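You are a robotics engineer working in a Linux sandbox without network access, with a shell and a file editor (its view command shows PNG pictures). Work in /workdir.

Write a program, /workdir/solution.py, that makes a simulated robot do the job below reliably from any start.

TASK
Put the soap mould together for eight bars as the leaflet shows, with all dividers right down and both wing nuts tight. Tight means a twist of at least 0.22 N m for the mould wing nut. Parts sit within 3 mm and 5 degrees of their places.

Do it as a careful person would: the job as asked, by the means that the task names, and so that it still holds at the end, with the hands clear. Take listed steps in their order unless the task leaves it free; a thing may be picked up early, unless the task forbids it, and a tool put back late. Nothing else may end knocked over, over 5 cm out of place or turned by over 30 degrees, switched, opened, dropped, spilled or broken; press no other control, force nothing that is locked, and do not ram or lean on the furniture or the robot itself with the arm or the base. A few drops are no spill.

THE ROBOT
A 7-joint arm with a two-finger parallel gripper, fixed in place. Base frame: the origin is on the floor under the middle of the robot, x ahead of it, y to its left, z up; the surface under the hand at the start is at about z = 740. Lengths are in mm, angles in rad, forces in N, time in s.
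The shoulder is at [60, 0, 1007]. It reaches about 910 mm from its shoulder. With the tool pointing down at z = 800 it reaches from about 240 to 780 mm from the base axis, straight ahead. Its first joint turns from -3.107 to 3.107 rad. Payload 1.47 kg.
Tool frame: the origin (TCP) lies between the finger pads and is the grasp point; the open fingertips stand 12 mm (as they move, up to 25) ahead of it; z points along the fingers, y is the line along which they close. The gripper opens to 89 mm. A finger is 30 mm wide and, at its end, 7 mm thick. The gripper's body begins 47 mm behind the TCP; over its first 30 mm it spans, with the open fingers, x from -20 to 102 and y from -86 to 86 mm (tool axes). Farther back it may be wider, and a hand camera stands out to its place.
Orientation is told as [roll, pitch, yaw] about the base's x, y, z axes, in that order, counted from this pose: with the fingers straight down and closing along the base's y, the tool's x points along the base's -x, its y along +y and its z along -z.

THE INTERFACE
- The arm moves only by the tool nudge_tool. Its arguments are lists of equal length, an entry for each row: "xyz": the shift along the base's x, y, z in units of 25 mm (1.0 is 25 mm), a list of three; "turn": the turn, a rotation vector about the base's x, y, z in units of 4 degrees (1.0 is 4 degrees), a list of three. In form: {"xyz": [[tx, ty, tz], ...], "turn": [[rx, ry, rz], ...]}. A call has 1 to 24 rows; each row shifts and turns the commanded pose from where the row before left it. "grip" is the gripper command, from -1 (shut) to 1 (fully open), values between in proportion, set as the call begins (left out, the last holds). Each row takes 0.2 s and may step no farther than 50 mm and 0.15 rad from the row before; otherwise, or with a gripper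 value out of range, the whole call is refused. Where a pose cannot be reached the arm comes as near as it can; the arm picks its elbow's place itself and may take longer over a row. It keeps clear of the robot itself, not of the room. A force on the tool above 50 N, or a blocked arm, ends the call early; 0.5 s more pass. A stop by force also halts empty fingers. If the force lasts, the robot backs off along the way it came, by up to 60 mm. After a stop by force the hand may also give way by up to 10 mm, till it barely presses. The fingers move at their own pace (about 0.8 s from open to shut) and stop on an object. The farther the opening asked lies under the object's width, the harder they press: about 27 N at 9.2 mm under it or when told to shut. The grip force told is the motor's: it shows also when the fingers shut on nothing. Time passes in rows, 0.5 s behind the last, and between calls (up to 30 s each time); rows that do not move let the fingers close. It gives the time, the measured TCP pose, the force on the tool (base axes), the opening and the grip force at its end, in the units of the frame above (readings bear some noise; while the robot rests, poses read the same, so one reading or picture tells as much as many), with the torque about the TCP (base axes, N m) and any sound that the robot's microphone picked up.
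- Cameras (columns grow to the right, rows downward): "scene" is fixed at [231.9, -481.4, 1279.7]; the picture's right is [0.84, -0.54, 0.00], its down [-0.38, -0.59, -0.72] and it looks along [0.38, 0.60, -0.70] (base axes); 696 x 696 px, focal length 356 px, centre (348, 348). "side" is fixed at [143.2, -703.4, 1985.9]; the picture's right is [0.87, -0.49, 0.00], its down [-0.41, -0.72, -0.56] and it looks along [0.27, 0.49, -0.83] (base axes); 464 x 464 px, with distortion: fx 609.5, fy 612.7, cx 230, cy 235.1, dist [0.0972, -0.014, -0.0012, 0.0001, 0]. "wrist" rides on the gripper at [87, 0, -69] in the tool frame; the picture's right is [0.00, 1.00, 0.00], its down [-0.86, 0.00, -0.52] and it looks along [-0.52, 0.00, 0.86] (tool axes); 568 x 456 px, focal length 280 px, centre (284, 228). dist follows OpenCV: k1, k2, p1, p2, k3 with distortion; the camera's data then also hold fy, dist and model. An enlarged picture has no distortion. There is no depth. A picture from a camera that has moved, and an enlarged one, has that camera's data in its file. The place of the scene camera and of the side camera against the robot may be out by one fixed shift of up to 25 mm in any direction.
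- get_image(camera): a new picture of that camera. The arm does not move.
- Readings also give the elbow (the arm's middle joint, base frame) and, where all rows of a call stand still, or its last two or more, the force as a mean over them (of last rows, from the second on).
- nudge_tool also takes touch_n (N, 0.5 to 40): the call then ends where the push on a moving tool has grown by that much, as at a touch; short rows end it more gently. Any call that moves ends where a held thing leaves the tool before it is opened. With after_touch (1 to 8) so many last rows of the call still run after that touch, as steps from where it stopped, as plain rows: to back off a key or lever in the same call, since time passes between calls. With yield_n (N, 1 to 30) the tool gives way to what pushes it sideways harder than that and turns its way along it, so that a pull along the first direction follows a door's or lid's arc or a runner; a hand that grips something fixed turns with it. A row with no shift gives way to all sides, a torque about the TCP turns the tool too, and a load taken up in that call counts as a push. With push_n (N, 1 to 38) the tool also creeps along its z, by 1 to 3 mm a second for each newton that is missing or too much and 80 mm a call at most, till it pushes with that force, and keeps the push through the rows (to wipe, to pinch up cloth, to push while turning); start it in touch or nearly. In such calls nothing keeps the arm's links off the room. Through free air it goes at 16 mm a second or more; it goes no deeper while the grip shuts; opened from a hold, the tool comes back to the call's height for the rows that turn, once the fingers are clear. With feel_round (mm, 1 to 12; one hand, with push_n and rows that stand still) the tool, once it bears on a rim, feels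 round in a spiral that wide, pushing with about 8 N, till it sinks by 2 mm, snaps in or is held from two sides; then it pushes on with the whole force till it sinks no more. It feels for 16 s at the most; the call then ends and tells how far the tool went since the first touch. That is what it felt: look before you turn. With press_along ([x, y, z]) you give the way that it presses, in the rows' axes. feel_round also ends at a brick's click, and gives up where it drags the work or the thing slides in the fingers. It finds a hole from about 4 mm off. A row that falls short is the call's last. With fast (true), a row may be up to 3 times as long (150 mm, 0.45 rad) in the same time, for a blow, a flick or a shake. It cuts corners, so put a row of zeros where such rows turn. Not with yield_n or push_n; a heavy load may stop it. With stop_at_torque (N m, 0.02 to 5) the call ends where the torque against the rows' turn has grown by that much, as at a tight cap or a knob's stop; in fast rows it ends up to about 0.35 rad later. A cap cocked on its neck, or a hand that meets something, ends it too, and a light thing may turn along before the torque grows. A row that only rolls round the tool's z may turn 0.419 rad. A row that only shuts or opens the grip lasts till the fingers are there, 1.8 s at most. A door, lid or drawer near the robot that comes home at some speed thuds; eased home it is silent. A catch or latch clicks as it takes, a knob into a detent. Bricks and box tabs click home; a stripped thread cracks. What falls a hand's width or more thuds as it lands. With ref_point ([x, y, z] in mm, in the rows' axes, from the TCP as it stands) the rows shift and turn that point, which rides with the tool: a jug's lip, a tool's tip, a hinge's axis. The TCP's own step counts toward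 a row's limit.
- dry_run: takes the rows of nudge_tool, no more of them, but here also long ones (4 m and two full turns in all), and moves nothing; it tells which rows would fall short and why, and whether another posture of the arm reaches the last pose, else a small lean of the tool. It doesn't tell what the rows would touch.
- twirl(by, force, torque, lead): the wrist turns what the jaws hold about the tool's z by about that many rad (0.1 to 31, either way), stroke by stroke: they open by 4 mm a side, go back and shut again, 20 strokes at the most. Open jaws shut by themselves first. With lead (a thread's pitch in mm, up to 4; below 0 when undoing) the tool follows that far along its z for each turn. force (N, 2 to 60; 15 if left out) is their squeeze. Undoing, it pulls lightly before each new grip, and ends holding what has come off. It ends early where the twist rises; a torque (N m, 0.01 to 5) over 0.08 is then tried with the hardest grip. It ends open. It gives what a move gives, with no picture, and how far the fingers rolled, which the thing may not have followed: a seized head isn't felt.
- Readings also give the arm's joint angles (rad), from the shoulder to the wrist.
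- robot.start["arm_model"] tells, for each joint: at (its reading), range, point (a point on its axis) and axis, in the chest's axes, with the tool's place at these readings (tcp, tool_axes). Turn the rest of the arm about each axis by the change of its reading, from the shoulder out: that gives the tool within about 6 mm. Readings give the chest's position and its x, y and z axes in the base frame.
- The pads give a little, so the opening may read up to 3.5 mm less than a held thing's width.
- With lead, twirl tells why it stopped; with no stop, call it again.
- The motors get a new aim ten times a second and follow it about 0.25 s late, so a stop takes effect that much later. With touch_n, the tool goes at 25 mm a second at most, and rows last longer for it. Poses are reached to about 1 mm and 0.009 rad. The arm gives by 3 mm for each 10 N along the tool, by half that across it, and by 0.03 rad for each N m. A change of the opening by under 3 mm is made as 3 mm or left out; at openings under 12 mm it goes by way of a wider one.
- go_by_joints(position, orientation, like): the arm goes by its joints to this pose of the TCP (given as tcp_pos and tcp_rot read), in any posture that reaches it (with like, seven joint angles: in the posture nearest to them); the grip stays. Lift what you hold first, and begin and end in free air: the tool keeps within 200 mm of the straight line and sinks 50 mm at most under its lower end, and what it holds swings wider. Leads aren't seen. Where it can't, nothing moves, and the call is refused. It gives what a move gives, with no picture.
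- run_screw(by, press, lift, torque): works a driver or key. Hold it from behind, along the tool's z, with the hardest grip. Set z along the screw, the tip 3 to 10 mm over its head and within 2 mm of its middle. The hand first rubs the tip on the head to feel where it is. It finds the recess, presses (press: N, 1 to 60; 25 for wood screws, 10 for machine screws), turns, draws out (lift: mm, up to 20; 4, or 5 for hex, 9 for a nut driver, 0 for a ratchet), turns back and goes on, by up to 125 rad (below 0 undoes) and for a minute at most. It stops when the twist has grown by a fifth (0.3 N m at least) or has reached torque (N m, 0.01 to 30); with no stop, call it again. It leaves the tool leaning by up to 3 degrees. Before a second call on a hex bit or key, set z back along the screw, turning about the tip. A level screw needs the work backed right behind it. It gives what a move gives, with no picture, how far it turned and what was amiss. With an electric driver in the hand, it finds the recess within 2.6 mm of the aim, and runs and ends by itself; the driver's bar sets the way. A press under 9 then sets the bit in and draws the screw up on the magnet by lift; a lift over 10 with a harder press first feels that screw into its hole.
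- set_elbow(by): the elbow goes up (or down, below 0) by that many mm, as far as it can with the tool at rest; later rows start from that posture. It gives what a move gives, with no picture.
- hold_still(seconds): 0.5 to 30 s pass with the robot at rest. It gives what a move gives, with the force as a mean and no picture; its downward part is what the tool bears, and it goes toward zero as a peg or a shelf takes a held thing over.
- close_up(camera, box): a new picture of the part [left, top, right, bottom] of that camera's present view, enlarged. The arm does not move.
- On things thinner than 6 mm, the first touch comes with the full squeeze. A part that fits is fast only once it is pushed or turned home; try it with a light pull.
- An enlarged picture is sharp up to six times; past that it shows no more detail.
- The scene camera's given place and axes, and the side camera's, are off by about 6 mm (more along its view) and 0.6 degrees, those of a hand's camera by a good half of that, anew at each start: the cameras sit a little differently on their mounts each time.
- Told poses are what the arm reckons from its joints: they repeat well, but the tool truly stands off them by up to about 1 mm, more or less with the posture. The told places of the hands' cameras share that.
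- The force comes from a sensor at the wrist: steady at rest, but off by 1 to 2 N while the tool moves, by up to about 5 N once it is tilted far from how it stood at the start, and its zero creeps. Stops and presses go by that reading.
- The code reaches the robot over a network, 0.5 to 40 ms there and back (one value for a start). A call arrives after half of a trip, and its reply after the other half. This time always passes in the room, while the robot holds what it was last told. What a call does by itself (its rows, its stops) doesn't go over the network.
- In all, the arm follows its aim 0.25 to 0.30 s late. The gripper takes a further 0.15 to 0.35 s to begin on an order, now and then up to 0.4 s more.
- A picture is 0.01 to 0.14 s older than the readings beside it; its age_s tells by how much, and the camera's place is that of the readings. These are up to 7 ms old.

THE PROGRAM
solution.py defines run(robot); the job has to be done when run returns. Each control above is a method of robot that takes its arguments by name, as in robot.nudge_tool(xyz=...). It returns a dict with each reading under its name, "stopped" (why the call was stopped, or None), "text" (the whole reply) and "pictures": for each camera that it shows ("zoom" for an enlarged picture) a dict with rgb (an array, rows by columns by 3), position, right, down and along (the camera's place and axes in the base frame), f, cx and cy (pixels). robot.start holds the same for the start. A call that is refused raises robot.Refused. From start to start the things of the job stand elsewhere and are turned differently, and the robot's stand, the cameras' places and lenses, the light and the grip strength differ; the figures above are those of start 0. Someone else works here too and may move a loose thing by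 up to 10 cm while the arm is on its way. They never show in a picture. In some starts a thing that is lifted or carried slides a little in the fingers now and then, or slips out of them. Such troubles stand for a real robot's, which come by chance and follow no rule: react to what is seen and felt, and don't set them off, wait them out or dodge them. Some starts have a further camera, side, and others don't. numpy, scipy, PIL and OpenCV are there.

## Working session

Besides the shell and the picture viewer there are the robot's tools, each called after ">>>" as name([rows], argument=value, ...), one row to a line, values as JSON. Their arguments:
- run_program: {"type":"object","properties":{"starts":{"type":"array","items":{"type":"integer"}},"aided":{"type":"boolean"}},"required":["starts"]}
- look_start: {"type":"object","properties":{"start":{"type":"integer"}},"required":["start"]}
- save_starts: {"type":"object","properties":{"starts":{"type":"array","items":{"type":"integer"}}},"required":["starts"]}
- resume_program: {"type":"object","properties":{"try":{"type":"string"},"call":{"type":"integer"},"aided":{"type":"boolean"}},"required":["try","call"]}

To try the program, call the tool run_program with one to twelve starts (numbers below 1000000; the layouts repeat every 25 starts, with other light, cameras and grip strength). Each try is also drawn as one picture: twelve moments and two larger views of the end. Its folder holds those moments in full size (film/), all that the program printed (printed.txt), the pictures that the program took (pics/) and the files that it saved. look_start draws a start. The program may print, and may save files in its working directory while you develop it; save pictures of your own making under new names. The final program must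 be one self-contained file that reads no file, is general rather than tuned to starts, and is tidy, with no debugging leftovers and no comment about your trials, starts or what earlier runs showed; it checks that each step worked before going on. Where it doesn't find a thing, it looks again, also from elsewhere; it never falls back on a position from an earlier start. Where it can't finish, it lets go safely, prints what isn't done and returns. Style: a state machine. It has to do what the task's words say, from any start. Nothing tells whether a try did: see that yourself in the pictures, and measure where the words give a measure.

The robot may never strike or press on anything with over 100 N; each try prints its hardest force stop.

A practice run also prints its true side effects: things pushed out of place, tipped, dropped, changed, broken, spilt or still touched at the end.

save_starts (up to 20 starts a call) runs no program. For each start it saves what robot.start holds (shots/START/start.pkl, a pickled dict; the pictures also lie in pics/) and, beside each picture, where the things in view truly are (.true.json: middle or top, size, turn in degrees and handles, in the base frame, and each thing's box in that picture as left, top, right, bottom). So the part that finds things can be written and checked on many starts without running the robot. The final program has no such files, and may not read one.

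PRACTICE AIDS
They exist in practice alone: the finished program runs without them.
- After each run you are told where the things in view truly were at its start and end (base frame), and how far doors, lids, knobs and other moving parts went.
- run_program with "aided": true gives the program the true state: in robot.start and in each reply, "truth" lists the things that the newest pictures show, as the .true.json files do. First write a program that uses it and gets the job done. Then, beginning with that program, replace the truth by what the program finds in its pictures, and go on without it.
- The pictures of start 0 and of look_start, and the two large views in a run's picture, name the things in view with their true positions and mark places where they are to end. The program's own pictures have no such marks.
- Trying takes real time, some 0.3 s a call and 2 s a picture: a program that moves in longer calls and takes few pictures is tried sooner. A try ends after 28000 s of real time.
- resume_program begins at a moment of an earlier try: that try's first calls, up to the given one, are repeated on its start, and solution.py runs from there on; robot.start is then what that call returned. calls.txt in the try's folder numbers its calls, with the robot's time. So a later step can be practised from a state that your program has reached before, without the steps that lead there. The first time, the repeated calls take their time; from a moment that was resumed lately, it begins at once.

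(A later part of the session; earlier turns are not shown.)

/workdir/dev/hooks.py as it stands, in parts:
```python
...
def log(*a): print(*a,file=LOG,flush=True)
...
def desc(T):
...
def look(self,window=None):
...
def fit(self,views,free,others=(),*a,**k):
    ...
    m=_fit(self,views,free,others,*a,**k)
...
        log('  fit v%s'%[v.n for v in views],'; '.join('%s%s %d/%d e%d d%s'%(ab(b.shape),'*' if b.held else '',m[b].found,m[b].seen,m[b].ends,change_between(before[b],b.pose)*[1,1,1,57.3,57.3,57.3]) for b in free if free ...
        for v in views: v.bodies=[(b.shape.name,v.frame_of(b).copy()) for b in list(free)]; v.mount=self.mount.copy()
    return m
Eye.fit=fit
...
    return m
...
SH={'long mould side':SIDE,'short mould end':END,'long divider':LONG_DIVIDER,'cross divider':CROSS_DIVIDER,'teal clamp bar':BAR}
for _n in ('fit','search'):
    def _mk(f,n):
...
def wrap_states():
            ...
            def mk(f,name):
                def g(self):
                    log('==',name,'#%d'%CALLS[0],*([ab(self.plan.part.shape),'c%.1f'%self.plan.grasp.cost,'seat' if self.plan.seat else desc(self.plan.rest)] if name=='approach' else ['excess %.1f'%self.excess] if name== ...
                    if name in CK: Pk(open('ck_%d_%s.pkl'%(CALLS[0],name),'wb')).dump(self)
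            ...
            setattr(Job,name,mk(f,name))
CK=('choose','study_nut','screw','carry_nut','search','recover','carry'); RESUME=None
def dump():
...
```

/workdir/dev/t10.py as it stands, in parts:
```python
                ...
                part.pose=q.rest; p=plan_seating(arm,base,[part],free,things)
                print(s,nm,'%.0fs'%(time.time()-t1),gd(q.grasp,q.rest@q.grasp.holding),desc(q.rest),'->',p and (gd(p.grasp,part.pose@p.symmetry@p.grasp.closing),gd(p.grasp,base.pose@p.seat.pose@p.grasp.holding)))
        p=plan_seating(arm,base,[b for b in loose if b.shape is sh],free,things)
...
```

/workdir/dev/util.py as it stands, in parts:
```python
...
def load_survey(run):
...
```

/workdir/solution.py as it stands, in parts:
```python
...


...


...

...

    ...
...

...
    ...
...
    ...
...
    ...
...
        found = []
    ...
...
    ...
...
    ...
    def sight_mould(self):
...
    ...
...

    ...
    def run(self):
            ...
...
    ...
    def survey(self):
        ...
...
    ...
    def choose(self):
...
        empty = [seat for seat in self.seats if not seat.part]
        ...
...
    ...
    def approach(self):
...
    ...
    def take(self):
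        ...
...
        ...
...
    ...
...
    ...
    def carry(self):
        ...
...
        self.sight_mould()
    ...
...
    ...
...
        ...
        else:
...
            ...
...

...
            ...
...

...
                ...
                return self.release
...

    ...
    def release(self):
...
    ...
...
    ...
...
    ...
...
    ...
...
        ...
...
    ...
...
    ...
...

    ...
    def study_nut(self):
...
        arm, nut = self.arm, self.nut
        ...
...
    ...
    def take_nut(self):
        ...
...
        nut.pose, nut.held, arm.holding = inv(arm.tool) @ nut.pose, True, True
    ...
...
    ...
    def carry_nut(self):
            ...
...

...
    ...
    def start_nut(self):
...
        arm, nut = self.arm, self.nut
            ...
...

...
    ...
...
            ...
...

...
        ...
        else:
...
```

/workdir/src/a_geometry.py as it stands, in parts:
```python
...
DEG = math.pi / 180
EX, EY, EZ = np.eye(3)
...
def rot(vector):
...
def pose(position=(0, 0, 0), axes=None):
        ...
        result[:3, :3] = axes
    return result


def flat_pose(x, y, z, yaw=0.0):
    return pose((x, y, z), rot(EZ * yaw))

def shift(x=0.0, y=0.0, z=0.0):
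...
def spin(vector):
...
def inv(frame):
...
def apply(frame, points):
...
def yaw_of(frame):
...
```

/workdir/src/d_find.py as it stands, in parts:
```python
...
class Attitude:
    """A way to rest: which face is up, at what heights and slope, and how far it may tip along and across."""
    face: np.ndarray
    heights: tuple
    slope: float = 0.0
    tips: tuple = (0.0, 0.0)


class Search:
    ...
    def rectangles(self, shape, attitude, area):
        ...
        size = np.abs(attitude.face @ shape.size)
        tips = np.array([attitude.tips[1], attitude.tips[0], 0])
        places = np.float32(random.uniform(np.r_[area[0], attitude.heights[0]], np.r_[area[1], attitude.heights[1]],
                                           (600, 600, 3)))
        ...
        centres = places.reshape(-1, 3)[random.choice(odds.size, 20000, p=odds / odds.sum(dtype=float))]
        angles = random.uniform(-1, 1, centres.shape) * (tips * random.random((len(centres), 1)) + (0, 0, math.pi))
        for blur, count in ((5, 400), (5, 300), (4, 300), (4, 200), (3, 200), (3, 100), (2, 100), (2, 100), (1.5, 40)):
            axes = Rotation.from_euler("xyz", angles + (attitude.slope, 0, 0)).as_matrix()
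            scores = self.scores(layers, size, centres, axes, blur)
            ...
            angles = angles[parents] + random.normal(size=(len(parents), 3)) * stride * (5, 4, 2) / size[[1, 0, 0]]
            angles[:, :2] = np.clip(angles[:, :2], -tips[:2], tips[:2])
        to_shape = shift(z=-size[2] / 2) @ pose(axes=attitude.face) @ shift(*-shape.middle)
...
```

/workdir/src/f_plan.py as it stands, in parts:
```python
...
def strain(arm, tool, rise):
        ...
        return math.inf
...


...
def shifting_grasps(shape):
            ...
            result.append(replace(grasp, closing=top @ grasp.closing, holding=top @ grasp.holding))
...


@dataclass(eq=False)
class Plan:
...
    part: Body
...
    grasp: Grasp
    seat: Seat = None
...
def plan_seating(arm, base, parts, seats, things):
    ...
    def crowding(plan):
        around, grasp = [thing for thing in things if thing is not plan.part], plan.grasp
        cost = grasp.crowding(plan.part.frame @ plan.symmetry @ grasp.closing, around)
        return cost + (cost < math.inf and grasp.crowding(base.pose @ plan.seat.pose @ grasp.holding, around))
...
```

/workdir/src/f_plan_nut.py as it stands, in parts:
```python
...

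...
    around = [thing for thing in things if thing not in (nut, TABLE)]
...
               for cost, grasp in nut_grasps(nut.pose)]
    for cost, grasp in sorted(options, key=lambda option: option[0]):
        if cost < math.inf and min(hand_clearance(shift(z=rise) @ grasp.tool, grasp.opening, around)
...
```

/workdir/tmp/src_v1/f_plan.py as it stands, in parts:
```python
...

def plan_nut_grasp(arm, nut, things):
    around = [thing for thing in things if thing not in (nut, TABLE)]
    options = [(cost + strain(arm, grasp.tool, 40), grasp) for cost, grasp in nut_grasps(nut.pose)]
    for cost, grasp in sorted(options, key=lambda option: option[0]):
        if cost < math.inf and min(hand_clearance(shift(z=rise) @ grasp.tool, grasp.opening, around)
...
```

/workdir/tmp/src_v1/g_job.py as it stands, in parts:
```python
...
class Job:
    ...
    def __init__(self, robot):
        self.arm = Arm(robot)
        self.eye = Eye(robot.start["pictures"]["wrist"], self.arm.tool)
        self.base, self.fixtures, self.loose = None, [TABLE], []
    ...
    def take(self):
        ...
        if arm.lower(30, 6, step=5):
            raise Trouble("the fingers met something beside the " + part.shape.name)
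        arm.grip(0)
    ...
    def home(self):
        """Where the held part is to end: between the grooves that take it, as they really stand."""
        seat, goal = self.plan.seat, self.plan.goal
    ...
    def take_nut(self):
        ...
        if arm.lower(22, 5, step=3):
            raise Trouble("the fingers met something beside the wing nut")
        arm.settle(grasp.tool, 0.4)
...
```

```bash
cd /workdir && python3 - <<'E'
p='src/f_plan.py'; s=open(p).read()
s=s.replace('''    return max(0.0, 30 - spare) / 10 + max(0.0, 26 * DEG - spare_turn) / (5 * DEG) - 0.1 * spare_turn + 0.4
''','''    return (max(0.0, 30 - spare) / 10 + max(0.0, 26 * DEG - spare_turn) / (5 * DEG) + 0.1 * (math.pi - spare_turn)
            + max(0.0, lean - 48 * DEG) / (4 * DEG))
''')
s=s.replace('''    return result


@dataclass(eq=False)
class Plan:''','''    return [grasp for grasp in result if separation(grasp.closing, HAND_BOXES, np.eye(4), shape.hull) > 3]


@dataclass(eq=False)
class Plan:''')
s=s.replace('''    """Takes the part, as if it stood at `stance`, and brings it into a seat or else to rest at a pose."""
    part: Body
    stance: np.ndarray
''','''    """Takes the part, thought of as turned by one of its symmetries, into a seat or else to rest at a pose."""
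    part: Body
    symmetry: np.ndarray
''').replace("plan.stance","plan.symmetry")
open(p,'w').write(s)
p='dev/t10.py'; s=open(p).read().replace("p.stance","p.symmetry"); open(p,'w').write(s)
E
cat > src/g_bench.py <<'E'
# ---------------------------------------------------------------- what is known of the table

WORK_AREA = ((190, -690), (900, 700))
SURVEY_SPOTS = ((-52, 480), (-34, 630), (-17, 400), (0, 630), (17, 400), (34, 630), (52, 480))
TALLEST_PART = TABLE_Z + RACK_FLOOR + SIDE.size[2]
PARTS = ((BAR, 2), (SIDE, 2), (END, 2), (LONG_DIVIDER, 1), (CROSS_DIVIDER, 3))

FIXED = np.full(6, 1e-6)
ON_TABLE = slack(3, 3, 0.4, 0.08, 0.08, 1)
IN_SEAT = slack(0.6, 0.6, 0.2, 0.3, 0.05, 0.3)
AT_REST = slack(4, 3, 3, 2, 1.5, 1.5)


def in_fingers(part):
    """How a held part can shift: in the plane of the pads, not across it."""
    across = np.abs(part.pose[1, :3])
    return np.r_[0.1 + 2 * (1 - across), (0.1 + 1.5 * across) * DEG]


def upright_on(level, part):
    """The freedom of a part seen before: one that stands or lies level keeps its height."""
    up = np.abs(part.pose[2, :3])
    if up.max() < math.cos(1.2 * DEG):
        return AT_REST
    return np.r_[0.3 + 4 * (1 - up), (0.4 + 1.5 * up) * DEG]


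class Bench:
    """The things on the table as far as they are known, and the ways to look at them and to move among them."""

    def __init__(self, robot):
        self.arm = Arm(robot)
        self.eye = Eye(robot.start["pictures"]["wrist"], self.arm.tool)
        self.lens = View(robot.start["pictures"]["wrist"], self.arm.tool, self.arm.opening)
        self.grey = self.lens.grey()
        self.base, self.fixtures, self.loose, self.seats = None, [TABLE], [], mould_seats()

    @property
    def placed(self):
        return [seat.part for seat in self.seats if seat.part]

    @property
    def things(self):
        return [thing for thing in self.fixtures + [self.base] + self.placed + self.loose if thing and not thing.held]

    @property
    def load(self):
        return next((part for part in self.loose if part.held), None)

    def others(self, *bodies):
        return [thing for thing in self.things if thing is not TABLE and thing not in bodies]

    # -- moving

    def go(self, target, margin=10.0):
        """Takes the hand and its load to the pose, over everything on the way and where possible not over the mould."""
        arm, load = self.arm, self.load
        points = skin(np.r_[finger_boxes(arm.opening), HAND_BOXES[:5]])
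        if load:
            points = np.r_[points, apply(load.pose, skin(load.shape.hull))]
        relief, options = Relief(self.others(), margin), []
        floor = TABLE_Z if gap(arm.aim, target)[0] < 40 else TALLEST_PART
        for detour, distances in enumerate(((340, 560), (300, 300), (400, 400), (500, 500), (600, 600), (690, 690))):
            way = arm.route(target, 0, distances)
            poses = [tool for start, stop in zip(way, way[1:] + [target]) for tool in arm.between(start, stop, 10, 0.06)]
            height = max(tool[2, 3] + np.max(np.maximum(relief.under(at), floor) + margin - at[:, 2])
                         for tool in poses for at in [apply(tool, points)])
            inside = np.abs(apply(inv(self.base.pose), [tool[:3, 3] for tool in poses])) if load else np.ones((1, 3))
            exposure = np.sum(np.all(inside[:, :2] < (END_X + 10, GROOVE_Y + 20), axis=1)) if load else 0
            options.append((height + 4 * exposure + 0.3 * len(poses) + 5 * (detour > 0), height, distances))
        _, height, distances = min(options)
        arm.travel(arm.route(target, height, distances), target)

    def overhead(self, point, height, turn=0.0):
        """The tool's pose at which the camera looks straight down on the point, or as near to it as the arm gets."""
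        arm = self.arm
        axes = tool_axes(arm.bearing(point) + turn, CAMERA_TILT)
        values = arm.polar(pose(np.r_[point[:2], height] - axes @ self.eye.mount[:3, 3], axes))
        values[1] = max(values[1], 290)
        return arm.from_polar(arm.aloft(arm.from_polar(values), 0))

    # -- looking

    def view_from(self, tool):
        self.go(tool)
        return self.arm.look()

    def scan_table(self):
        self.arm.grip(FULL_OPENING)
        spots = [self.arm.shoulder + distance * rot(EZ * bearing * DEG)[:, 0] for bearing, distance in SURVEY_SPOTS]
        views = [self.view_from(self.overhead(spot, 1170)) for spot in spots]
        self.grey = np.median([view.grey() for view in views], axis=0)
        return views

    def scan_round(self, point, height=1090.0):
        """Views of the surroundings of a point from four sides."""
        self.arm.grip(FULL_OPENING)
        turn = rot(EZ * self.arm.bearing(point))
        return [self.view_from(self.overhead(point + turn @ (out, aside, 0), height))
                for out, aside in ((-90, -70), (50, -90), (70, 70), (-70, 90))]

    def close_view(self, body, span=64.0):
        """An enlarged picture round a small thing, some `span` mm high."""
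        arm, lens = self.arm, self.lens
        frame = arm.tool @ body.pose if body.held else body.frame
        point = apply(inv(arm.tool @ self.eye.mount) @ frame, body.shape.middle)
        half = min(max(span * lens.f / point[2], lens.height / 6), lens.height) / 2
        half = np.array([half * lens.width / lens.height, half])
        middle = np.clip(lens.pixels(point), half, (lens.width, lens.height) - half)
        return arm.look(np.r_[middle - half, middle + half])

    def outline(self, views):
        return NutOutline(self.eye, views, self.grey, self.things)

    def find(self, search, shape, attitudes, area, tries=1):
        """The part of this shape that the views bear out best, or None."""
        found = []
        for attitude in attitudes:
            frames = []
            for score, frame in search.rectangles(shape, attitude, area):
                if len(frames) < tries and score > 0.25 and all(
                        norm(apply(frame, shape.middle) - apply(other, shape.middle)) > 12 for other in frames):
                    frames.append(frame)
                    up = np.round(np.abs(attitude.face[2]))
                    turns = [np.eye(4), turned_over(shape, up)]
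                    if attitude.tips[1]:
                        turns += [turn @ turned_over(shape, EX) for turn in turns]
                    part, freedom = Body(shape, frame), AT_REST if attitude.tips[1] else slack(3, 2, 1, 0.3, 1, 1)
                    match = self.eye.best_fit(search.views, part, [frame @ turn for turn in turns], freedom,
                                              search.known, (3, 2, 1.5))
                    if match.convincing:
                        found.append((score + match.share, part))
        return max(found, key=lambda entry: entry[0], default=(0, None))[1]

    def find_base(self, views):
        level = TABLE_Z + BASE_HEIGHT
        known = [thing for thing in self.fixtures if thing is not TABLE]
        base = Body(BASE, Search(self.eye, views, known).rectangles(BASE, Attitude(np.eye(3), (level, level)), WORK_AREA)[0][1])
        return base if self.eye.fit(views, {base: ON_TABLE * 3}, known, (8, 5, 4, 3))[base].share > 0.4 else None

    def find_parts(self, views):
        """Finds the leaflet, the racks and the parts as they are laid out."""
        search, upright = Search(self.eye, views, [self.base]), np.eye(3)
        level = TABLE_Z + LEAFLET.size[1] / 2 * math.sin(LEAFLET_SLOPE)
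        score, frame = search.rectangles(LEAFLET, Attitude(upright, (level, level), LEAFLET_SLOPE), ((650, -500), (1100, 500)))[0]
        if score > 0.25:
            self.fixtures.append(Body(LEAFLET, frame))
            search.add(self.fixtures[-1])
        for shape, count in PARTS:
            top = TABLE_Z + shape.size[2]
            heights = {BAR: (top, top), SIDE: (top, top + RACK_FLOOR)}.get(shape, (top + RACK_FLOOR,) * 2)
            for _ in range(count):
                part = self.find(search, shape, [Attitude(upright, heights, tips=(0.04 * (shape is SIDE), 0))], WORK_AREA, 2)
                if part:
                    self.loose.append(part)
                    search.add(part)
        self.loose += [Body(NUT, pose(place - NUT.middle)) for _, place in search.brass_spots(WORK_AREA)[:2]]
        for rack, shapes in ((LONG_RACK, [LONG_DIVIDER]), (SHORT_RACK, [END, CROSS_DIVIDER])):
            boards = [part.pose for part in self.loose if part.shape in shapes]
            if boards:
                place = np.median([board[:2, 3] for board in boards], axis=0)
                self.fixtures.append(Body(rack, flat_pose(*place, TABLE_Z + RACK_FLOOR, yaw_of(boards[0]))))

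    def find_stray(self, views, shape, area):
        """Looks for a part that may rest in any way, on the table or on other things."""
        search = Search(self.eye, views, self.others())
        if shape is NUT:
            return next((Body(NUT, pose(place - NUT.middle)) for _, place in search.brass_spots(area)), None)
        _, thickness, height = shape.size
        attitudes = [Attitude(rot(EX * math.pi / 2), (TABLE_Z + thickness, TABLE_Z + 110), tips=(0.8, 1.1)),
                     Attitude(np.eye(3), (TABLE_Z + 0.8 * height, TABLE_Z + 135), tips=(0.7, 0.6))]
        return self.find(search, shape, attitudes, area, 3)

    def sight_mould(self):
        """Takes a picture and fits the mould and a held board to it; gives the matches."""
        view, load = self.arm.look(), self.load
        held = {load: in_fingers(load)} if load and load.shape is not NUT else {}
        walls = [part for part in self.placed if part.shape is not NUT]
        self.eye.fit([view], {self.base: ON_TABLE, **dict.fromkeys(walls, FIXED), **held}, self.things, (4, 2.5, 1.5))
        return self.eye.fit([view], {self.base: ON_TABLE, **dict.fromkeys(walls, IN_SEAT),
                                     **{part: freedom / 2 for part, freedom in held.items()}}, self.things, (1.2, 0.8, 0.6))

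    def sight_load(self):
        """Finds out from a picture how the held board sits in the fingers, even where it has slid."""
        view, load = self.arm.look(), self.load
        before = load.pose
        match = self.eye.fit([view], {load: in_fingers(load)}, self.things, (3, 1.5, 0.8))[load]
        if match.share < 0.85 or match.ends < 2:
            pads = shift(z=fingertip_reach(self.arm.opening) - 12)
            starts = [pads @ pose((along, 0, down), rot(EY * pitch * DEG)) @ inv(pads) @ before
                      for along, down, pitch in itertools.product((0, -6, 6), (0, 6, 12), (0, -5, 5, -11, 11))]
            match = self.eye.best_fit([view], load, starts, 2 * in_fingers(load), self.things, (4, 2.5, 1.5, 0.8))
        return match


E
cat > src/h_job.py <<'E'
# ---------------------------------------------------------------- the job

MOST_SETBACKS = 24
ACROSS_TRIES = (0, 0.7, -0.7, 1.4, -1.4)
HOLE_TRIES = [(0, 0)] + [(radius * math.cos(angle), radius * math.sin(angle))
                         for radius, count in ((1.1, 6), (2.1, 9)) for angle in np.arange(count) * 2 * math.pi / count]
JAM_TRIES = ((0.8, 0), (-0.8, 0), (0, 0.7), (0, -0.7), (1.6, 0), (-1.6, 0))
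TIGHT = 0.34


class Job(Bench):
    """A state machine: each state is a method that gives the next state, or None at the end."""

    def __init__(self, robot):
        super().__init__(robot)
        self.refusal = robot.Refused
        self.plan = self.nut = self.seat = self.nut_grasp = self.missing = None
        self.setbacks = 0

    def run(self):
        state = self.survey
        while state:
            try:
                state = state()
            except (Trouble, self.refusal) as trouble:
                print("Setback:", trouble)
                self.setbacks += 1
                state = self.recover if self.setbacks < MOST_SETBACKS else self.give_up

    # -- getting to know the table

    def survey(self):
        arm = self.arm
        arm.line(pose(np.r_[arm.tool[:2, 3], max(arm.tool[2, 3], 1060)], arm.tool[:3, :3]))
        arm.jump(self.overhead(arm.shoulder + 480 * rot(EZ * SURVEY_SPOTS[0][0] * DEG)[:, 0], 1170))
        views = self.scan_table()
        self.base = self.find_base(views)
        if not self.base:
            raise Trouble("the base of the mould is not to be seen")
        middle = self.base.pose[:3, 3]
        turned = [self.view_from(pose(np.r_[middle[:2], 935], tool_axes(arm.bearing(middle) + turn)))
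                  for turn in (math.pi / 2, -math.pi / 2)]
        self.eye.fit(views + turned, {self.base: slack(8, 8, 0.3, 0.05, 0.05, 2)}, (), (9, 7, 5, 3, 2, 1.2, 0.8),
                     mount_slack=slack(3, 3, 3, 0.4, 0.4, 0.4))
        self.find_parts(views)
        return self.choose

    def choose(self):
        """Picks the next step of the leaflet and the part for it."""
        empty = [seat for seat in self.seats if not seat.part]
        if not empty:
            return self.finish
        shape = empty[0].shape
        seats = [seat for seat in empty if seat.shape is shape]
        parts = [part for part in self.loose if part.shape is shape]
        if not parts:
            self.missing = shape, None
            return self.search
        if shape is NUT:
            self.nut, self.seat = parts[0], seats[0]
            return self.study_nut
        self.plan = plan_seating(self.arm, self.base, parts, seats, self.things)
        for part in parts:
            self.plan = self.plan or plan_shifting(self.arm, self.base, part, seats, self.things)
        if not self.plan:
            print("There is no way to take hold of", seats[0].name)
            return self.give_up
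        return self.approach

    # -- boards

    def approach(self):
        """Brings the hand in front of the part and makes sure that it is still there."""
        part, grasp = self.plan.part, self.plan.grasp
        part.pose = expected = part.pose @ self.plan.symmetry
        self.arm.grip(grasp.opening)
        view = self.view_from(part.pose @ grasp.closing @ shift(z=-STANDOFF))
        starts = [expected] + [expected @ turned_over(part.shape, EZ)] * (part.shape in (SIDE, END) and expected[2, 2] ** 2 > 0.9)
        match = self.eye.best_fit([view], part, starts, upright_on(0, part), self.things, (4, 2.5, 1.5, 0.8))
        if match.seen > 30 and not match.convincing:
            part.pose = expected
            return self.lose(part)
        distance, angle = gap(expected @ grasp.closing, part.pose @ grasp.closing)
        return self.take if distance < 8 and angle < 5 * DEG else self.choose

    def take(self):
        arm, part, grasp = self.arm, self.plan.part, self.plan.grasp
        target = part.pose @ grasp.closing
        arm.line(target @ shift(z=-36), step=15)
        if not arm.line(target, step=4, touch_n=5) and gap(arm.tool, target)[0] > 2.5:
            raise Trouble("the fingers met something beside the " + part.shape.name)
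        arm.grip(0)
        if abs(arm.opening - grasp.width + 0.8) > 3:
            raise Trouble("the fingers have not closed on the " + part.shape.name)
        off = change_between(target, arm.tool) * (1, 0, 1, 0, 1, 0)
        part.pose, part.held, arm.holding = inv(nudged(grasp.holding, off)), True, True
        if not arm.line(shift(z=25) @ arm.aim, step=6, touch_n=15):
            raise Trouble("the %s is stuck" % part.shape.name)
        return self.carry if self.plan.seat else self.put_down

    def home(self):
        """Where the held part is to end: between the grooves that take it, as they really stand."""
        seat = self.plan.seat
        goal, holders = seat.pose, {END: SIDE, CROSS_DIVIDER: SIDE, LONG_DIVIDER: END}.get(seat.shape)
        if holders:
            ends = [apply(inv(goal) @ holder.part.pose, (apply(inv(holder.pose), goal[:3, 3])[0], 2, 0))
                    for holder in self.seats if holder.shape is holders]
            left, right = sorted(ends, key=lambda end: end[0])
            goal = goal @ flat_pose(*(left + right)[:2] / 2, 0, math.atan2(*(right - left)[1::-1]))
        return self.base.pose @ goal

    def poised(self, heights, along=0.0, across=(0.0, 0.0)):
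        """The tool's pose that holds the part's two lower corners, the far one first, so high over the seat's mouth."""
        part = self.plan.part
        length, _, height = part.shape.size
        far = -math.copysign(1, inv(part.pose)[0, 3])
        turn = far * np.array([0, heights[1] - heights[0], across[0] - across[1]]) / length
        offset = pose((far * along, np.mean(across), self.plan.seat.entry + np.mean(heights)), rot(turn))
        return self.home() @ shift(z=-height) @ offset @ shift(z=height) @ inv(part.pose)

    def carry(self):
        self.go(self.poised((16, 16)))
        if not self.sight_load().convincing:
            raise Trouble("the %s has shifted in the fingers" % self.plan.part.shape.name)
        if not self.sight_mould()[self.base].share > 0.6:
            raise Trouble("the mould is not where it was")
        if not self.arm.line(self.poised((4, 4)), step=3, touch_n=3):
            raise Trouble("the %s touched the mould too early" % self.plan.part.shape.name)
        self.sight_mould()
        return self.thread_bar if self.plan.seat.shape is BAR else self.enter

    def dip(self, start, stop):
        """Swings a corner down from one pose to the other, feeling for an edge under it; tells whether it got there."""
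        arm = self.arm
        arm.line(start, step=2, turn=0.01)
        return arm.follow([blend(start, stop, share) for share in np.linspace(0.125, 1, 8)],
                          touch_n=2.5, stop_at_torque=0.14)

    def enter(self):
        """Sets the far corner into its groove, moves it to the groove's end and then lowers the near corner."""
        arm = self.arm
        for far in ACROSS_TRIES:
            if self.dip(self.poised((2.5, 2.5), -1.7, (far, far)), self.poised((-3, 2.5), -1.7, (far, far))):
                break
            arm.line(self.poised((2.5, 2.5), -1.7, (far, far)))
        else:
            raise Trouble("the %s does not find its groove" % self.plan.part.shape.name)
        arm.line(self.poised((-3, 2.5), 1.4, (far, far)), step=0.8, touch_n=3)
        for near in ACROSS_TRIES:
            across = far, far / 2 + near
            if self.dip(self.poised((-3, 2.5), 1.2, across), self.poised((-3, -3), 1.2, across)):
                self.offset = np.divide(across, 2)
                return self.sink
            arm.line(self.poised((-3, 2.5), 1.2, across))
        raise Trouble("the %s does not find its second groove" % self.plan.part.shape.name)

    def thread_bar(self):
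        """Finds the stud with the bar's hole."""
        arm = self.arm
        for along, across in HOLE_TRIES:
            arm.line(self.poised((2, 2), along, (across, across)))
            if arm.line(self.poised((-4, -4), along, (across, across)), step=0.9, touch_n=3):
                self.offset = np.array([across, across]) / 2
                return self.sink
            arm.line(self.poised((2, 2), along, (across, across)))
        raise Trouble("the clamp bar does not find its stud")

    def sink(self):
        """Lowers the part until it is right down, easing it past whatever it catches on."""
        arm, entry = self.arm, self.plan.seat.entry
        arm.line(self.poised((-3.5, -3.5), 0, self.offset), step=1, touch_n=6)
        for along, across in ((0, 0),) + JAM_TRIES:
            bottom = self.poised((-entry - 3,) * 2, along, self.offset + across)
            if along or across:
                arm.line(shift(z=2) @ arm.aim)
                arm.line(shift(z=arm.aim[2, 3] - bottom[2, 3]) @ bottom, step=0.8, touch_n=6)
            arm.line(bottom, step=2, touch_n=7)
            self.excess = arm.tool[2, 3] - bottom[2, 3] - 3
            if self.excess < 3:
                return self.release
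        raise Trouble("the %s does not go right down" % self.plan.part.shape.name)

    def let_go(self, opening):
        arm = self.arm
        arm.holding = False
        arm.grip(opening)
        arm.line(arm.aim @ shift(z=-STANDOFF), step=10)

    def release(self):
        """Lets go of the seated part and checks in a picture that it sits in its place."""
        part, seat = self.plan.part, self.plan.seat
        part.pose, part.held, part.carrier = inv(self.base.pose) @ self.home(), False, self.base
        self.loose.remove(part)
        seat.part = part
        self.let_go(self.plan.grasp.opening)
        match = self.sight_mould()[part]
        if not match.convincing:
            return self.lose(part)
        return self.choose

    def put_down(self):
        """Sets the part down where it can be taken in a better way."""
        arm, part, rest = self.arm, self.plan.part, self.plan.rest
        self.go(shift(z=24) @ rest @ inv(part.pose))
        self.sight_load()
        arm.line(shift(z=22) @ rest @ inv(part.pose))
        arm.lower(17, 3, step=2)
        arm.lower(12, 2, step=0.7)
        part.pose, part.held = arm.tool @ part.pose, False
        self.let_go(self.plan.grasp.width + 14)
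        return self.inspect

    def inspect(self):
        """Looks from two sides at a part that has been set down."""
        arm, part = self.arm, self.plan.part
        arm.grip(FULL_OPENING)
        top, turn = apply(part.pose, corners(part.shape.bounds))[:, 2].max(), rot(EZ * arm.bearing(part.middle))
        views = [self.view_from(self.overhead(part.middle + turn @ (-20, aside, 0), top + 190)) for aside in (-70, 70)]
        if not self.eye.fit(views, {part: AT_REST}, self.things, (6, 4, 2.5, 1.5, 1))[part].convincing:
            return self.lose(part)
        return self.choose

    # -- setbacks

    def lose(self, part):
        """Forgets a part that is not where it was thought to be, and has it looked for round that place."""
        self.missing = part.shape, self.arm.tool[:3, 3] if part.held else part.middle
        for seat in self.seats:
            if seat.part is part:
                seat.part = None
        if part in self.loose:
            self.loose.remove(part)
        return self.search

    def search(self):
        """Looks for the missing part near its last place, then all over the table."""
        shape, place = self.missing
        part = None
        if place is not None:
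            views = self.scan_round(place)
            part = self.find_stray(views, shape, (place[:2] - 230, place[:2] + 230))
        part = part or self.find_stray(self.scan_table(), shape, WORK_AREA)
        if not part:
            print("Not to be found:", shape.name)
            return self.give_up
        self.loose.append(part)
        return self.choose

    def recover(self):
        """Frees the hand after a setback."""
        arm, load = self.arm, self.load
        arm.rest()
        if load and arm.opening < 1.2:
            arm.holding = False
            return self.lose(load)
        if load:
            arm.line(shift(z=60) @ arm.aim, step=6)
            return self.carry if self.plan.seat else self.put_down
        self.let_go(arm.opening + 8)
        return self.choose if self.base else self.survey

    def give_up(self):
        print("Not done:", ", ".join(seat.name for seat in self.seats if not seat.part))

    def finish(self):
        self.go(self.overhead(self.base.pose[:3, 3], 1100))
        self.sight_mould()

    # -- the wing nuts

    def study_nut(self):
        """Looks closely at how the nut rests, from above and from where the hand will take it."""
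        arm, nut = self.arm, self.nut
        level = Relief(self.others(nut)).under(nut.middle)
        arm.grip(50)
        self.go(self.overhead(nut.middle, level + 200))
        views = [self.close_view(nut, 90)]
        if self.outline(views).search(nut, level) < 0.6:
            return self.lose(nut)
        grasp = plan_nut_grasp(arm, nut, self.things)
        if grasp:
            self.go(shift(z=40) @ grasp.tool)
            views.append(self.close_view(nut))
            if self.outline(views).fit(nut, slack(3, 3, 3, 10, 10, 10), level) < 0.6:
                return self.lose(nut)
            grasp = plan_nut_grasp(arm, nut, self.things, grasp.tool)
        if not grasp:
            print("There is no way to take hold of a wing nut")
            return self.give_up
        self.nut_grasp = grasp
        return self.take_nut

    def take_nut(self):
        arm, nut, grasp = self.arm, self.nut, self.nut_grasp
        arm.grip(grasp.opening)
        self.go(shift(z=24) @ grasp.tool, 3)
        if arm.lower(22, 5, step=3):
            raise Trouble("the fingers met something beside the wing nut")
        arm.settle(grasp.tool, 0.4)
        arm.grip(0)
        if abs(arm.opening - grasp.width + 0.5) > 2.5:
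            raise Trouble("the fingers have not closed on the wing nut")
        nut.pose, nut.held, arm.holding = inv(arm.tool) @ nut.pose, True, True
        arm.line(shift(z=30) @ arm.aim, step=8)
        self.outline([self.close_view(nut)]).fit(nut, slack(2, 2, 2, 8, 8, 8))
        return self.carry_nut if grasp.purpose == "screw" else self.put_nut_down

    def put_nut_down(self):
        arm, nut, grasp = self.arm, self.nut, self.nut_grasp
        target = plan_nut_rest(arm, nut, grasp.purpose, self.things)
        self.go(shift(z=12) @ target)
        self.outline([self.close_view(nut)]).fit(nut, slack(2, 2, 2, 8, 8, 8))
        arm.line(shift(z=8) @ arm.aim)
        arm.lower(apply(arm.aim @ nut.pose, np.concatenate(NUT_PIECES))[:, 2].min() - TABLE_Z - 4, 4, step=3)
        arm.lower(6, 3, step=0.6)
        nut.pose, nut.held, arm.holding = arm.tool @ nut.pose, False, False
        arm.grip(grasp.opening + 4)
        arm.line(shift(z=50) @ arm.aim, step=10)
        return self.study_nut

    def stud_hold(self, heading, height, offset=(0, 0)):
        """The tool's pose that holds the nut upright, this high over the tip of the stud."""
        top = apply(self.base.pose @ self.seat.pose, (*offset, self.seat.entry + height))
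        axes = tool_axes(self.arm.bearing(top) + heading)
        return pose(top - axes @ self.nut.pose[:3, 3], axes)

    def carry_nut(self):
        arm, nut, heading = self.arm, self.nut, 110 * DEG
        self.go(self.stud_hold(heading, 8))
        self.sight_mould()
        self.outline([self.close_view(nut)]).fit(nut, slack(1, 0.3, 1, 1, 3, 3))
        for offset in HOLE_TRIES:
            arm.line(self.stud_hold(heading, 2, offset))
            arm.line(self.stud_hold(heading, -7, offset), step=0.8, touch_n=3)
            if arm.tool[2, 3] < self.stud_hold(heading, -2.2)[2, 3]:
                return self.start_nut
            arm.line(self.stud_hold(heading, 2, offset))
        raise Trouble("the wing nut does not find its stud")

    def twist(self, angle, step=0.2, **options):
        """Turns the hand round the stud, clockwise from above for an angle above zero."""
        count = math.ceil(abs(angle) / step)
        return self.arm.follow([shift(*self.axis) @ spin(-EZ * angle * (k + 1) / count) @ shift(*-self.axis) @ self.arm.aim
                                for k in range(count)], **options)

    def start_nut(self):
        """Turns the nut under a light push until the thread has it."""
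        arm, nut = self.arm, self.nut
        for _ in range(3):
            self.axis = apply(arm.tool, nut.pose[:3, 3])
            self.twist(arm.heading(arm.tool) + 110 * DEG, push_n=4)
            arm.rest()
            arm.aim = arm.tool.copy()
            if not arm.line(shift(z=3) @ arm.aim, step=0.6, touch_n=4):
                self.axis = apply(arm.tool, nut.pose[:3, 3])
                nut.pose, nut.held, arm.holding = arm.tool @ nut.pose, False, False
                return self.screw
            self.twist(arm.heading(arm.tool) - 110 * DEG)
            arm.lower(8, 3, step=0.8)
        raise Trouble("the wing nut does not take the thread")

    def regrip(self):
        """Opens wide enough to pass the wings, goes back half a turn and takes the hub again."""
        arm = self.arm
        arm.grip(WING_SPAN + 10)
        level = apply(self.base.pose @ self.seat.pose, (0, 0, 2.5 + fingertip_reach(2 * HUB_RADIUS)))[2]
        arm.line(pose(np.r_[self.axis[:2], level], tool_axes(arm.bearing(self.axis) + arm.heading(arm.tool))))
        self.twist(-math.pi, 0.35)
        arm.grip(0)
        if abs(arm.opening - 2 * HUB_RADIUS) > 4:
            raise Trouble("the fingers have not closed on the wing nut")

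    def screw(self):
        """Runs the nut down by half turns until the twist grows."""
        arm = self.arm
        for _ in range(24):
            self.regrip()
            before = arm.force
            if not self.twist(math.pi, stop_at_torque=0.12):
                return self.tighten
            self.axis[:2] += np.clip(0.06 * (arm.force - before)[:2], -0.4, 0.4)
        raise Trouble("the wing nut does not come down")

    def tighten(self):
        arm, twists = self.arm, [0.0, 0.0]
        for _ in range(60):
            if arm.heading(arm.tool) < -115 * DEG:
                self.regrip()
            self.twist(3 * DEG)
            twists.append(arm.torque[2])
            if np.mean(twists[-3:]) > TIGHT:
                break
        else:
            raise Trouble("the wing nut does not get tight")
        nut, seat = self.nut, self.seat
        nut.pose, nut.carrier, seat.part = seat.pose @ spin(EZ * (yaw_of(arm.tool) - yaw_of(self.base.pose))), self.base, nut
        self.loose.remove(nut)
        self.let_go(WING_SPAN + 10)
        self.close_view(nut)
        return self.choose


def run(robot):
    Job(robot).run()
E
rm src/g_job.py
python3 - <<'E'
p='/workdir/src/f_plan_nut.py'; s=open(p).read()
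s=s.replace('''def plan_nut_grasp(arm, nut, things):
    around = [thing for thing in things if thing not in (nut, TABLE)]
    options = [(cost + strain(arm, grasp.tool, 40), grasp) for cost, grasp in nut_grasps(nut.pose)]
''','''def plan_nut_grasp(arm, nut, things, like=None):
    """The best way to take the nut, or None; a way `like` an earlier one is preferred."""
    around = [thing for thing in things if thing not in (nut, TABLE)]
    options = [(cost + strain(arm, grasp.tool, 40) + (0 if like is None else gap(like, grasp.tool)[1] / 3), grasp)
               for cost, grasp in nut_grasps(nut.pose)]
''')
open(p,'w').write(s)
p='/workdir/dev/hooks.py'; s=open(p).read()
a=s.index("def truth_survey"); b=s.index("for _n in ('fit','search')")
s=s[:a]+s[b:]
s=s.replace('''    if len(views)<=3 and not getattr(self,'quiet',0):
        log(''','''    if not getattr(self,'quiet',0):
        log(''').replace("'%s%s %d/%d d%s'%(b.shape.name,'*' if b.held else '',m[b].found,m[b].seen,","'%s%s %d/%d e%d d%s'%(ab(b.shape),'*' if b.held else '',m[b].found,m[b].seen,m[b].ends,")
s=s.replace("Eye.fit=fit\n",'''Eye.fit=fit
def ab(sh): return ''.join(w[0] for w in sh.name.split()).upper()
_best=Eye.best_fit
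def best_fit(self,views,body,*a):
    self.quiet=1; b=body.pose.copy(); m=_best(self,views,body,*a); self.quiet=0
    log('  best v%s'%[v.n for v in views],ab(body.shape),'%d/%d e%d'%(m.found,m.seen,m.ends),desc(body.pose),'d%s'%(change_between(b,body.pose)*[1,1,1,57.3,57.3,57.3]))
    for v in views: v.bodies=[(body.shape.name,v.frame_of(body).copy())]; v.mount=self.mount.copy()
    return m
Eye.best_fit=best_fit
_rect=Search.rectangles
def rect(self,shape,att,area):
    r=_rect(self,shape,att,area); log('  rect',ab(shape),'%.2f'%r[0][0],desc(r[0][1])); return r
Search.rectangles=rect
import builtins,warnings; warnings.simplefilter('ignore')
def print(*a): builtins.print(*a); log('!!',*a)
''')
s=s.replace("names=set(re.findall(r'(?:return|else|state =|state,) self\\.(\\w+)(?![\\w(.\\[])',src))","names=set(re.findall(r'(?:return|else|state =|state,) self\\.(\\w+)(?![\\w(.\\[])',src))")
s=s.replace("CK=('choose','start_nut','study_nut','screw','carry_nut')","CK=('choose','study_nut','screw','carry_nut','search','recover','carry')")
s=s.replace("log('==',name,'#%d'%CALLS[0])","log('==',name,'#%d'%CALLS[0],*([ab(self.plan.part.shape),'c%.1f'%self.plan.grasp.cost,'seat' if self.plan.seat else desc(self.plan.rest)] if name=='approach' else ['excess %.1f'%self.excess] if name=='release' else []))")
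open(p,'w').write(s)
E
echo "" > dev/x0.py; ./mk dev/x0.py && python3 - <<'E'
exec(open('/workdir/dev/util.py').read())
st=pickle.load(open('shots/0/start.pkl','rb'))
class R: start=st; Refused=KeyError
for run in ('013_start30','013_start27','013_start33'):
    j=Job(R); j.eye,V,T=load_survey('runs/'+run); t0=time.time()
    j.base=j.find_base(V[:7]); j.eye.fit(V,{j.base:slack(8,8,.3,.05,.05,2)},(),(9,7,5,3,2,1.2,.8),mount_slack=slack(3,3,3,.4,.4,.4)); j.find_parts(V[:7])
    print(time.time()-t0,[(b.shape.name,b.middle.round()) for b in j.things[1:3]],len(j.things))
    j.arm.travel=lambda way,t:print(len(way),way[0][2,3]); t0=time.time(); j.go(j.overhead(np.array([500,300,0]),900)); print(time.time()-t0)
E
```

```text
15.0182785987854 [('leaflet', array([1007.,  173.,  764.])), ('rack', array([534., 332., 743.]))] 17
25 985.8
0.0755608081817627
14.926770210266113 [('leaflet', array([ 773., -101.,  764.])), ('rack', array([535., 332., 743.]))] 17
25 985.8
0.07678079605102539
14.288332223892212 [('leaflet', array([872., 265., 764.])), ('rack', array([535., 532., 743.]))] 17
25 985.8
0.07601094245910645
```

```bash
cd /workdir && python3 - <<'E'
p='src/d_find.py'; s=open(p).read()
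s=s.replace('''    """A way to rest: which face is up, at what heights and slope, and how far it may tip along and across."""
    face: np.ndarray
    heights: tuple
    slope: float = 0.0
    tips: tuple = (0.0, 0.0)
''','''    """A way to rest: the turn that brings a face up, that face's heights, and the span of its roll, pitch and yaw."""
    face: np.ndarray
    heights: tuple
    spans: tuple = (0.0, 0.0, math.pi)
    angles: tuple = (0.0, 0.0, 0.0)
''')
s=s.replace('''        tips = np.array([attitude.tips[1], attitude.tips[0], 0])
''','''        spans = np.array(attitude.spans)
''')
s=s.replace('''        angles = random.uniform(-1, 1, centres.shape) * (tips * random.random((len(centres), 1)) + (0, 0, math.pi))
''','''        angles = random.uniform(-spans, spans, centres.shape) * random.random((len(centres), 1)) ** (1, 1, 0)
''')
s=s.replace("angles + (attitude.slope, 0, 0)","angles + attitude.angles").replace("np.clip(angles[:, :2], -tips[:2], tips[:2])","np.clip(angles[:, :2], -spans[:2], spans[:2])")
open(p,'w').write(s)
p='src/g_bench.py'; s=open(p).read()
s=s.replace("attitude.tips[1]","attitude.spans[0]")
s=s.replace('''        score, frame = search.rectangles(LEAFLET, Attitude(upright, (level, level), LEAFLET_SLOPE), ((650, -500), (1100, 500)))[0]
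''','''        facing = Attitude(upright, (level, level), (0, 0, 40 * DEG), (LEAFLET_SLOPE, 0, -math.pi / 2))
        score, frame = search.rectangles(LEAFLET, facing, ((650, -500), (1100, 500)))[0]
''')
s=s.replace("tips=(0.04 * (shape is SIDE), 0))","(0, 0.04 * (shape is SIDE), math.pi))").replace("tips=(0.8, 1.1))","(1.1, 0.8, math.pi))").replace("tips=(0.7, 0.6))","(0.6, 0.7, math.pi))")
open(p,'w').write(s)
E
cat > dev/t8.py <<'E'
exec(open('/workdir/dev/util.py').read())
NAME={BASE:'soap mould base',SIDE:'long mould side',END:'short mould end',LONG_DIVIDER:'long divider',CROSS_DIVIDER:'cross divider',BAR:'teal clamp bar',NUT:'mould wing nut'}
st=pickle.load(open('shots/0/start.pkl','rb'))
class R: start=st; Refused=KeyError
_r=Search.rectangles; SC={}
def rr(s,sh,*a):
    r=_r(s,sh,*a); SC.setdefault(sh.name,[]).append(r[0][0]); return r
Search.rectangles=rr
for run in sys.argv[1:]:
    j=Job(R); j.eye,V,T=load_survey(run); t0=time.time(); out=[]; SC.clear()
    j.base=j.find_base(V[:7]); j.eye.fit(V,{j.base:slack(8,8,.3,.05,.05,2)},(),(9,7,5,3,2,1.2,.8),mount_slack=slack(3,3,3,.4,.4,.4)); j.find_parts(V[:7])
    lf=[t for t in T if 'leaf' in t['name']]; L=[b for b in j.fixtures if b.shape is LEAFLET]
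    if L and lf: f=L[0].pose@shift(y=122.5); out.append(str(np.r_[f[:2,3]-lf[0]['centre'][:2],wrap(yaw_of(f)-lf[0]['yaw']*DEG)/DEG].round()))
    else: out.append(str(L and L[0].middle.round()))
    for b in [j.base]+j.loose:
        tr=[t for t in T if t['name']==NAME[b.shape]]; t=min(tr,key=lambda t:norm(b.middle[:2]-t['centre'][:2])); d=norm(b.middle[:2]-t['centre'][:2]); a=wrap(yaw_of(b.pose)-t['yaw']*DEG,2*math.pi if b.shape in(SIDE,END) else math.pi)/DEG
        if (d>3 or abs(a)>1.5) if b.shape is not NUT else d>8: out.append('BAD %s(%.0f,%.0f)'%(b.shape.name,d,a))
    print(run[-2:],'%.0fs'%(time.time()-t0),len(j.loose),' '.join(out),{k[:6]:round(float(min(v)),2) for k,v in SC.items()},flush=True)
E
(python3 dev/t8.py runs/013_start2? runs/013_start30 & python3 dev/t8.py runs/013_start3[1-6]; wait)
```

```text
31 35s 12 [-21.  11.   0.] {'base': 0.61, 'leafle': 0.44, 'clamp ': 0.83, 'long s': 0.75, 'short ': 0.69, 'long d': 0.62, 'cross ': 0.59}
25 53s 12 [-22.   5.   0.] {'base': 0.74, 'leafle': 0.39, 'clamp ': 0.85, 'long s': 0.79, 'short ': 0.6, 'long d': 0.78, 'cross ': 0.77}
32 50s 12 [-22.   3.   0.] {'base': 0.71, 'leafle': 0.41, 'clamp ': 0.45, 'long s': 0.69, 'short ': 0.65, 'long d': 0.75, 'cross ': 0.75}
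26 56s 12 [-22.   6.  -0.] {'base': 0.46, 'leafle': 0.39, 'clamp ': 0.71, 'long s': 0.45, 'short ': 0.56, 'long d': 0.44, 'cross ': 0.36}
33 42s 12 [872. 264. 764.] {'base': 0.71, 'leafle': 0.34, 'clamp ': 0.73, 'long s': 0.72, 'short ': 0.67, 'long d': 0.7, 'cross ': 0.83}
27 48s 12 [87. 22. -0.] {'base': 0.61, 'leafle': 0.47, 'clamp ': 0.8, 'long s': 0.74, 'short ': 0.61, 'long d': 0.66, 'cross ': 0.52}
34 45s 12 [-23.  -2.   0.] {'base': 0.85, 'leafle': 0.39, 'clamp ': 0.65, 'long s': 0.84, 'short ': 0.88, 'long d': 0.8, 'cross ': 0.8}
28 48s 12 [-14.  -7.  -0.] BAD base(8,-0) BAD clamp bar(10,-1) BAD clamp bar(8,-1) BAD long side(9,-1) BAD long side(10,-0) BAD short end(8,-0) BAD short end(8,-1) BAD long divider(10,-1) BAD cross divider(8,-0) BAD cross divider(8,-1) BAD cross divider(8,-1) BAD wing nut(11,-13) {'base': 0.68, 'leafle': 0.39, 'clamp ': 0.82, 'long s': 0.81, 'short ': 0.75, 'long d': 0.78, 'cross ': 0.61}
35 48s 12 [-21.   5.  -0.] {'base': 0.71, 'leafle': 0.36, 'clamp ': 0.59, 'long s': 0.72, 'short ': 0.64, 'long d': 0.74, 'cross ': 0.63}
29 45s 12 [-17.   4.  -2.] {'base': 0.71, 'leafle': 0.38, 'clamp ': 0.83, 'long s': 0.76, 'short ': 0.78, 'long d': 0.78, 'cross ': 0.8}
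36 47s 12 [-15.   3.  -2.] {'base': 0.83, 'leafle': 0.36, 'clamp ': 0.79, 'long s': 0.81, 'short ': 0.8, 'long d': 0.81, 'cross ': 0.84}
30 28s 12 [-17.   3.  -2.] {'base': 0.84, 'leafle': 0.3, 'clamp ': 0.81, 'long s': 0.83, 'short ': 0.81, 'long d': 0.79, 'cross ': 0.78}
```

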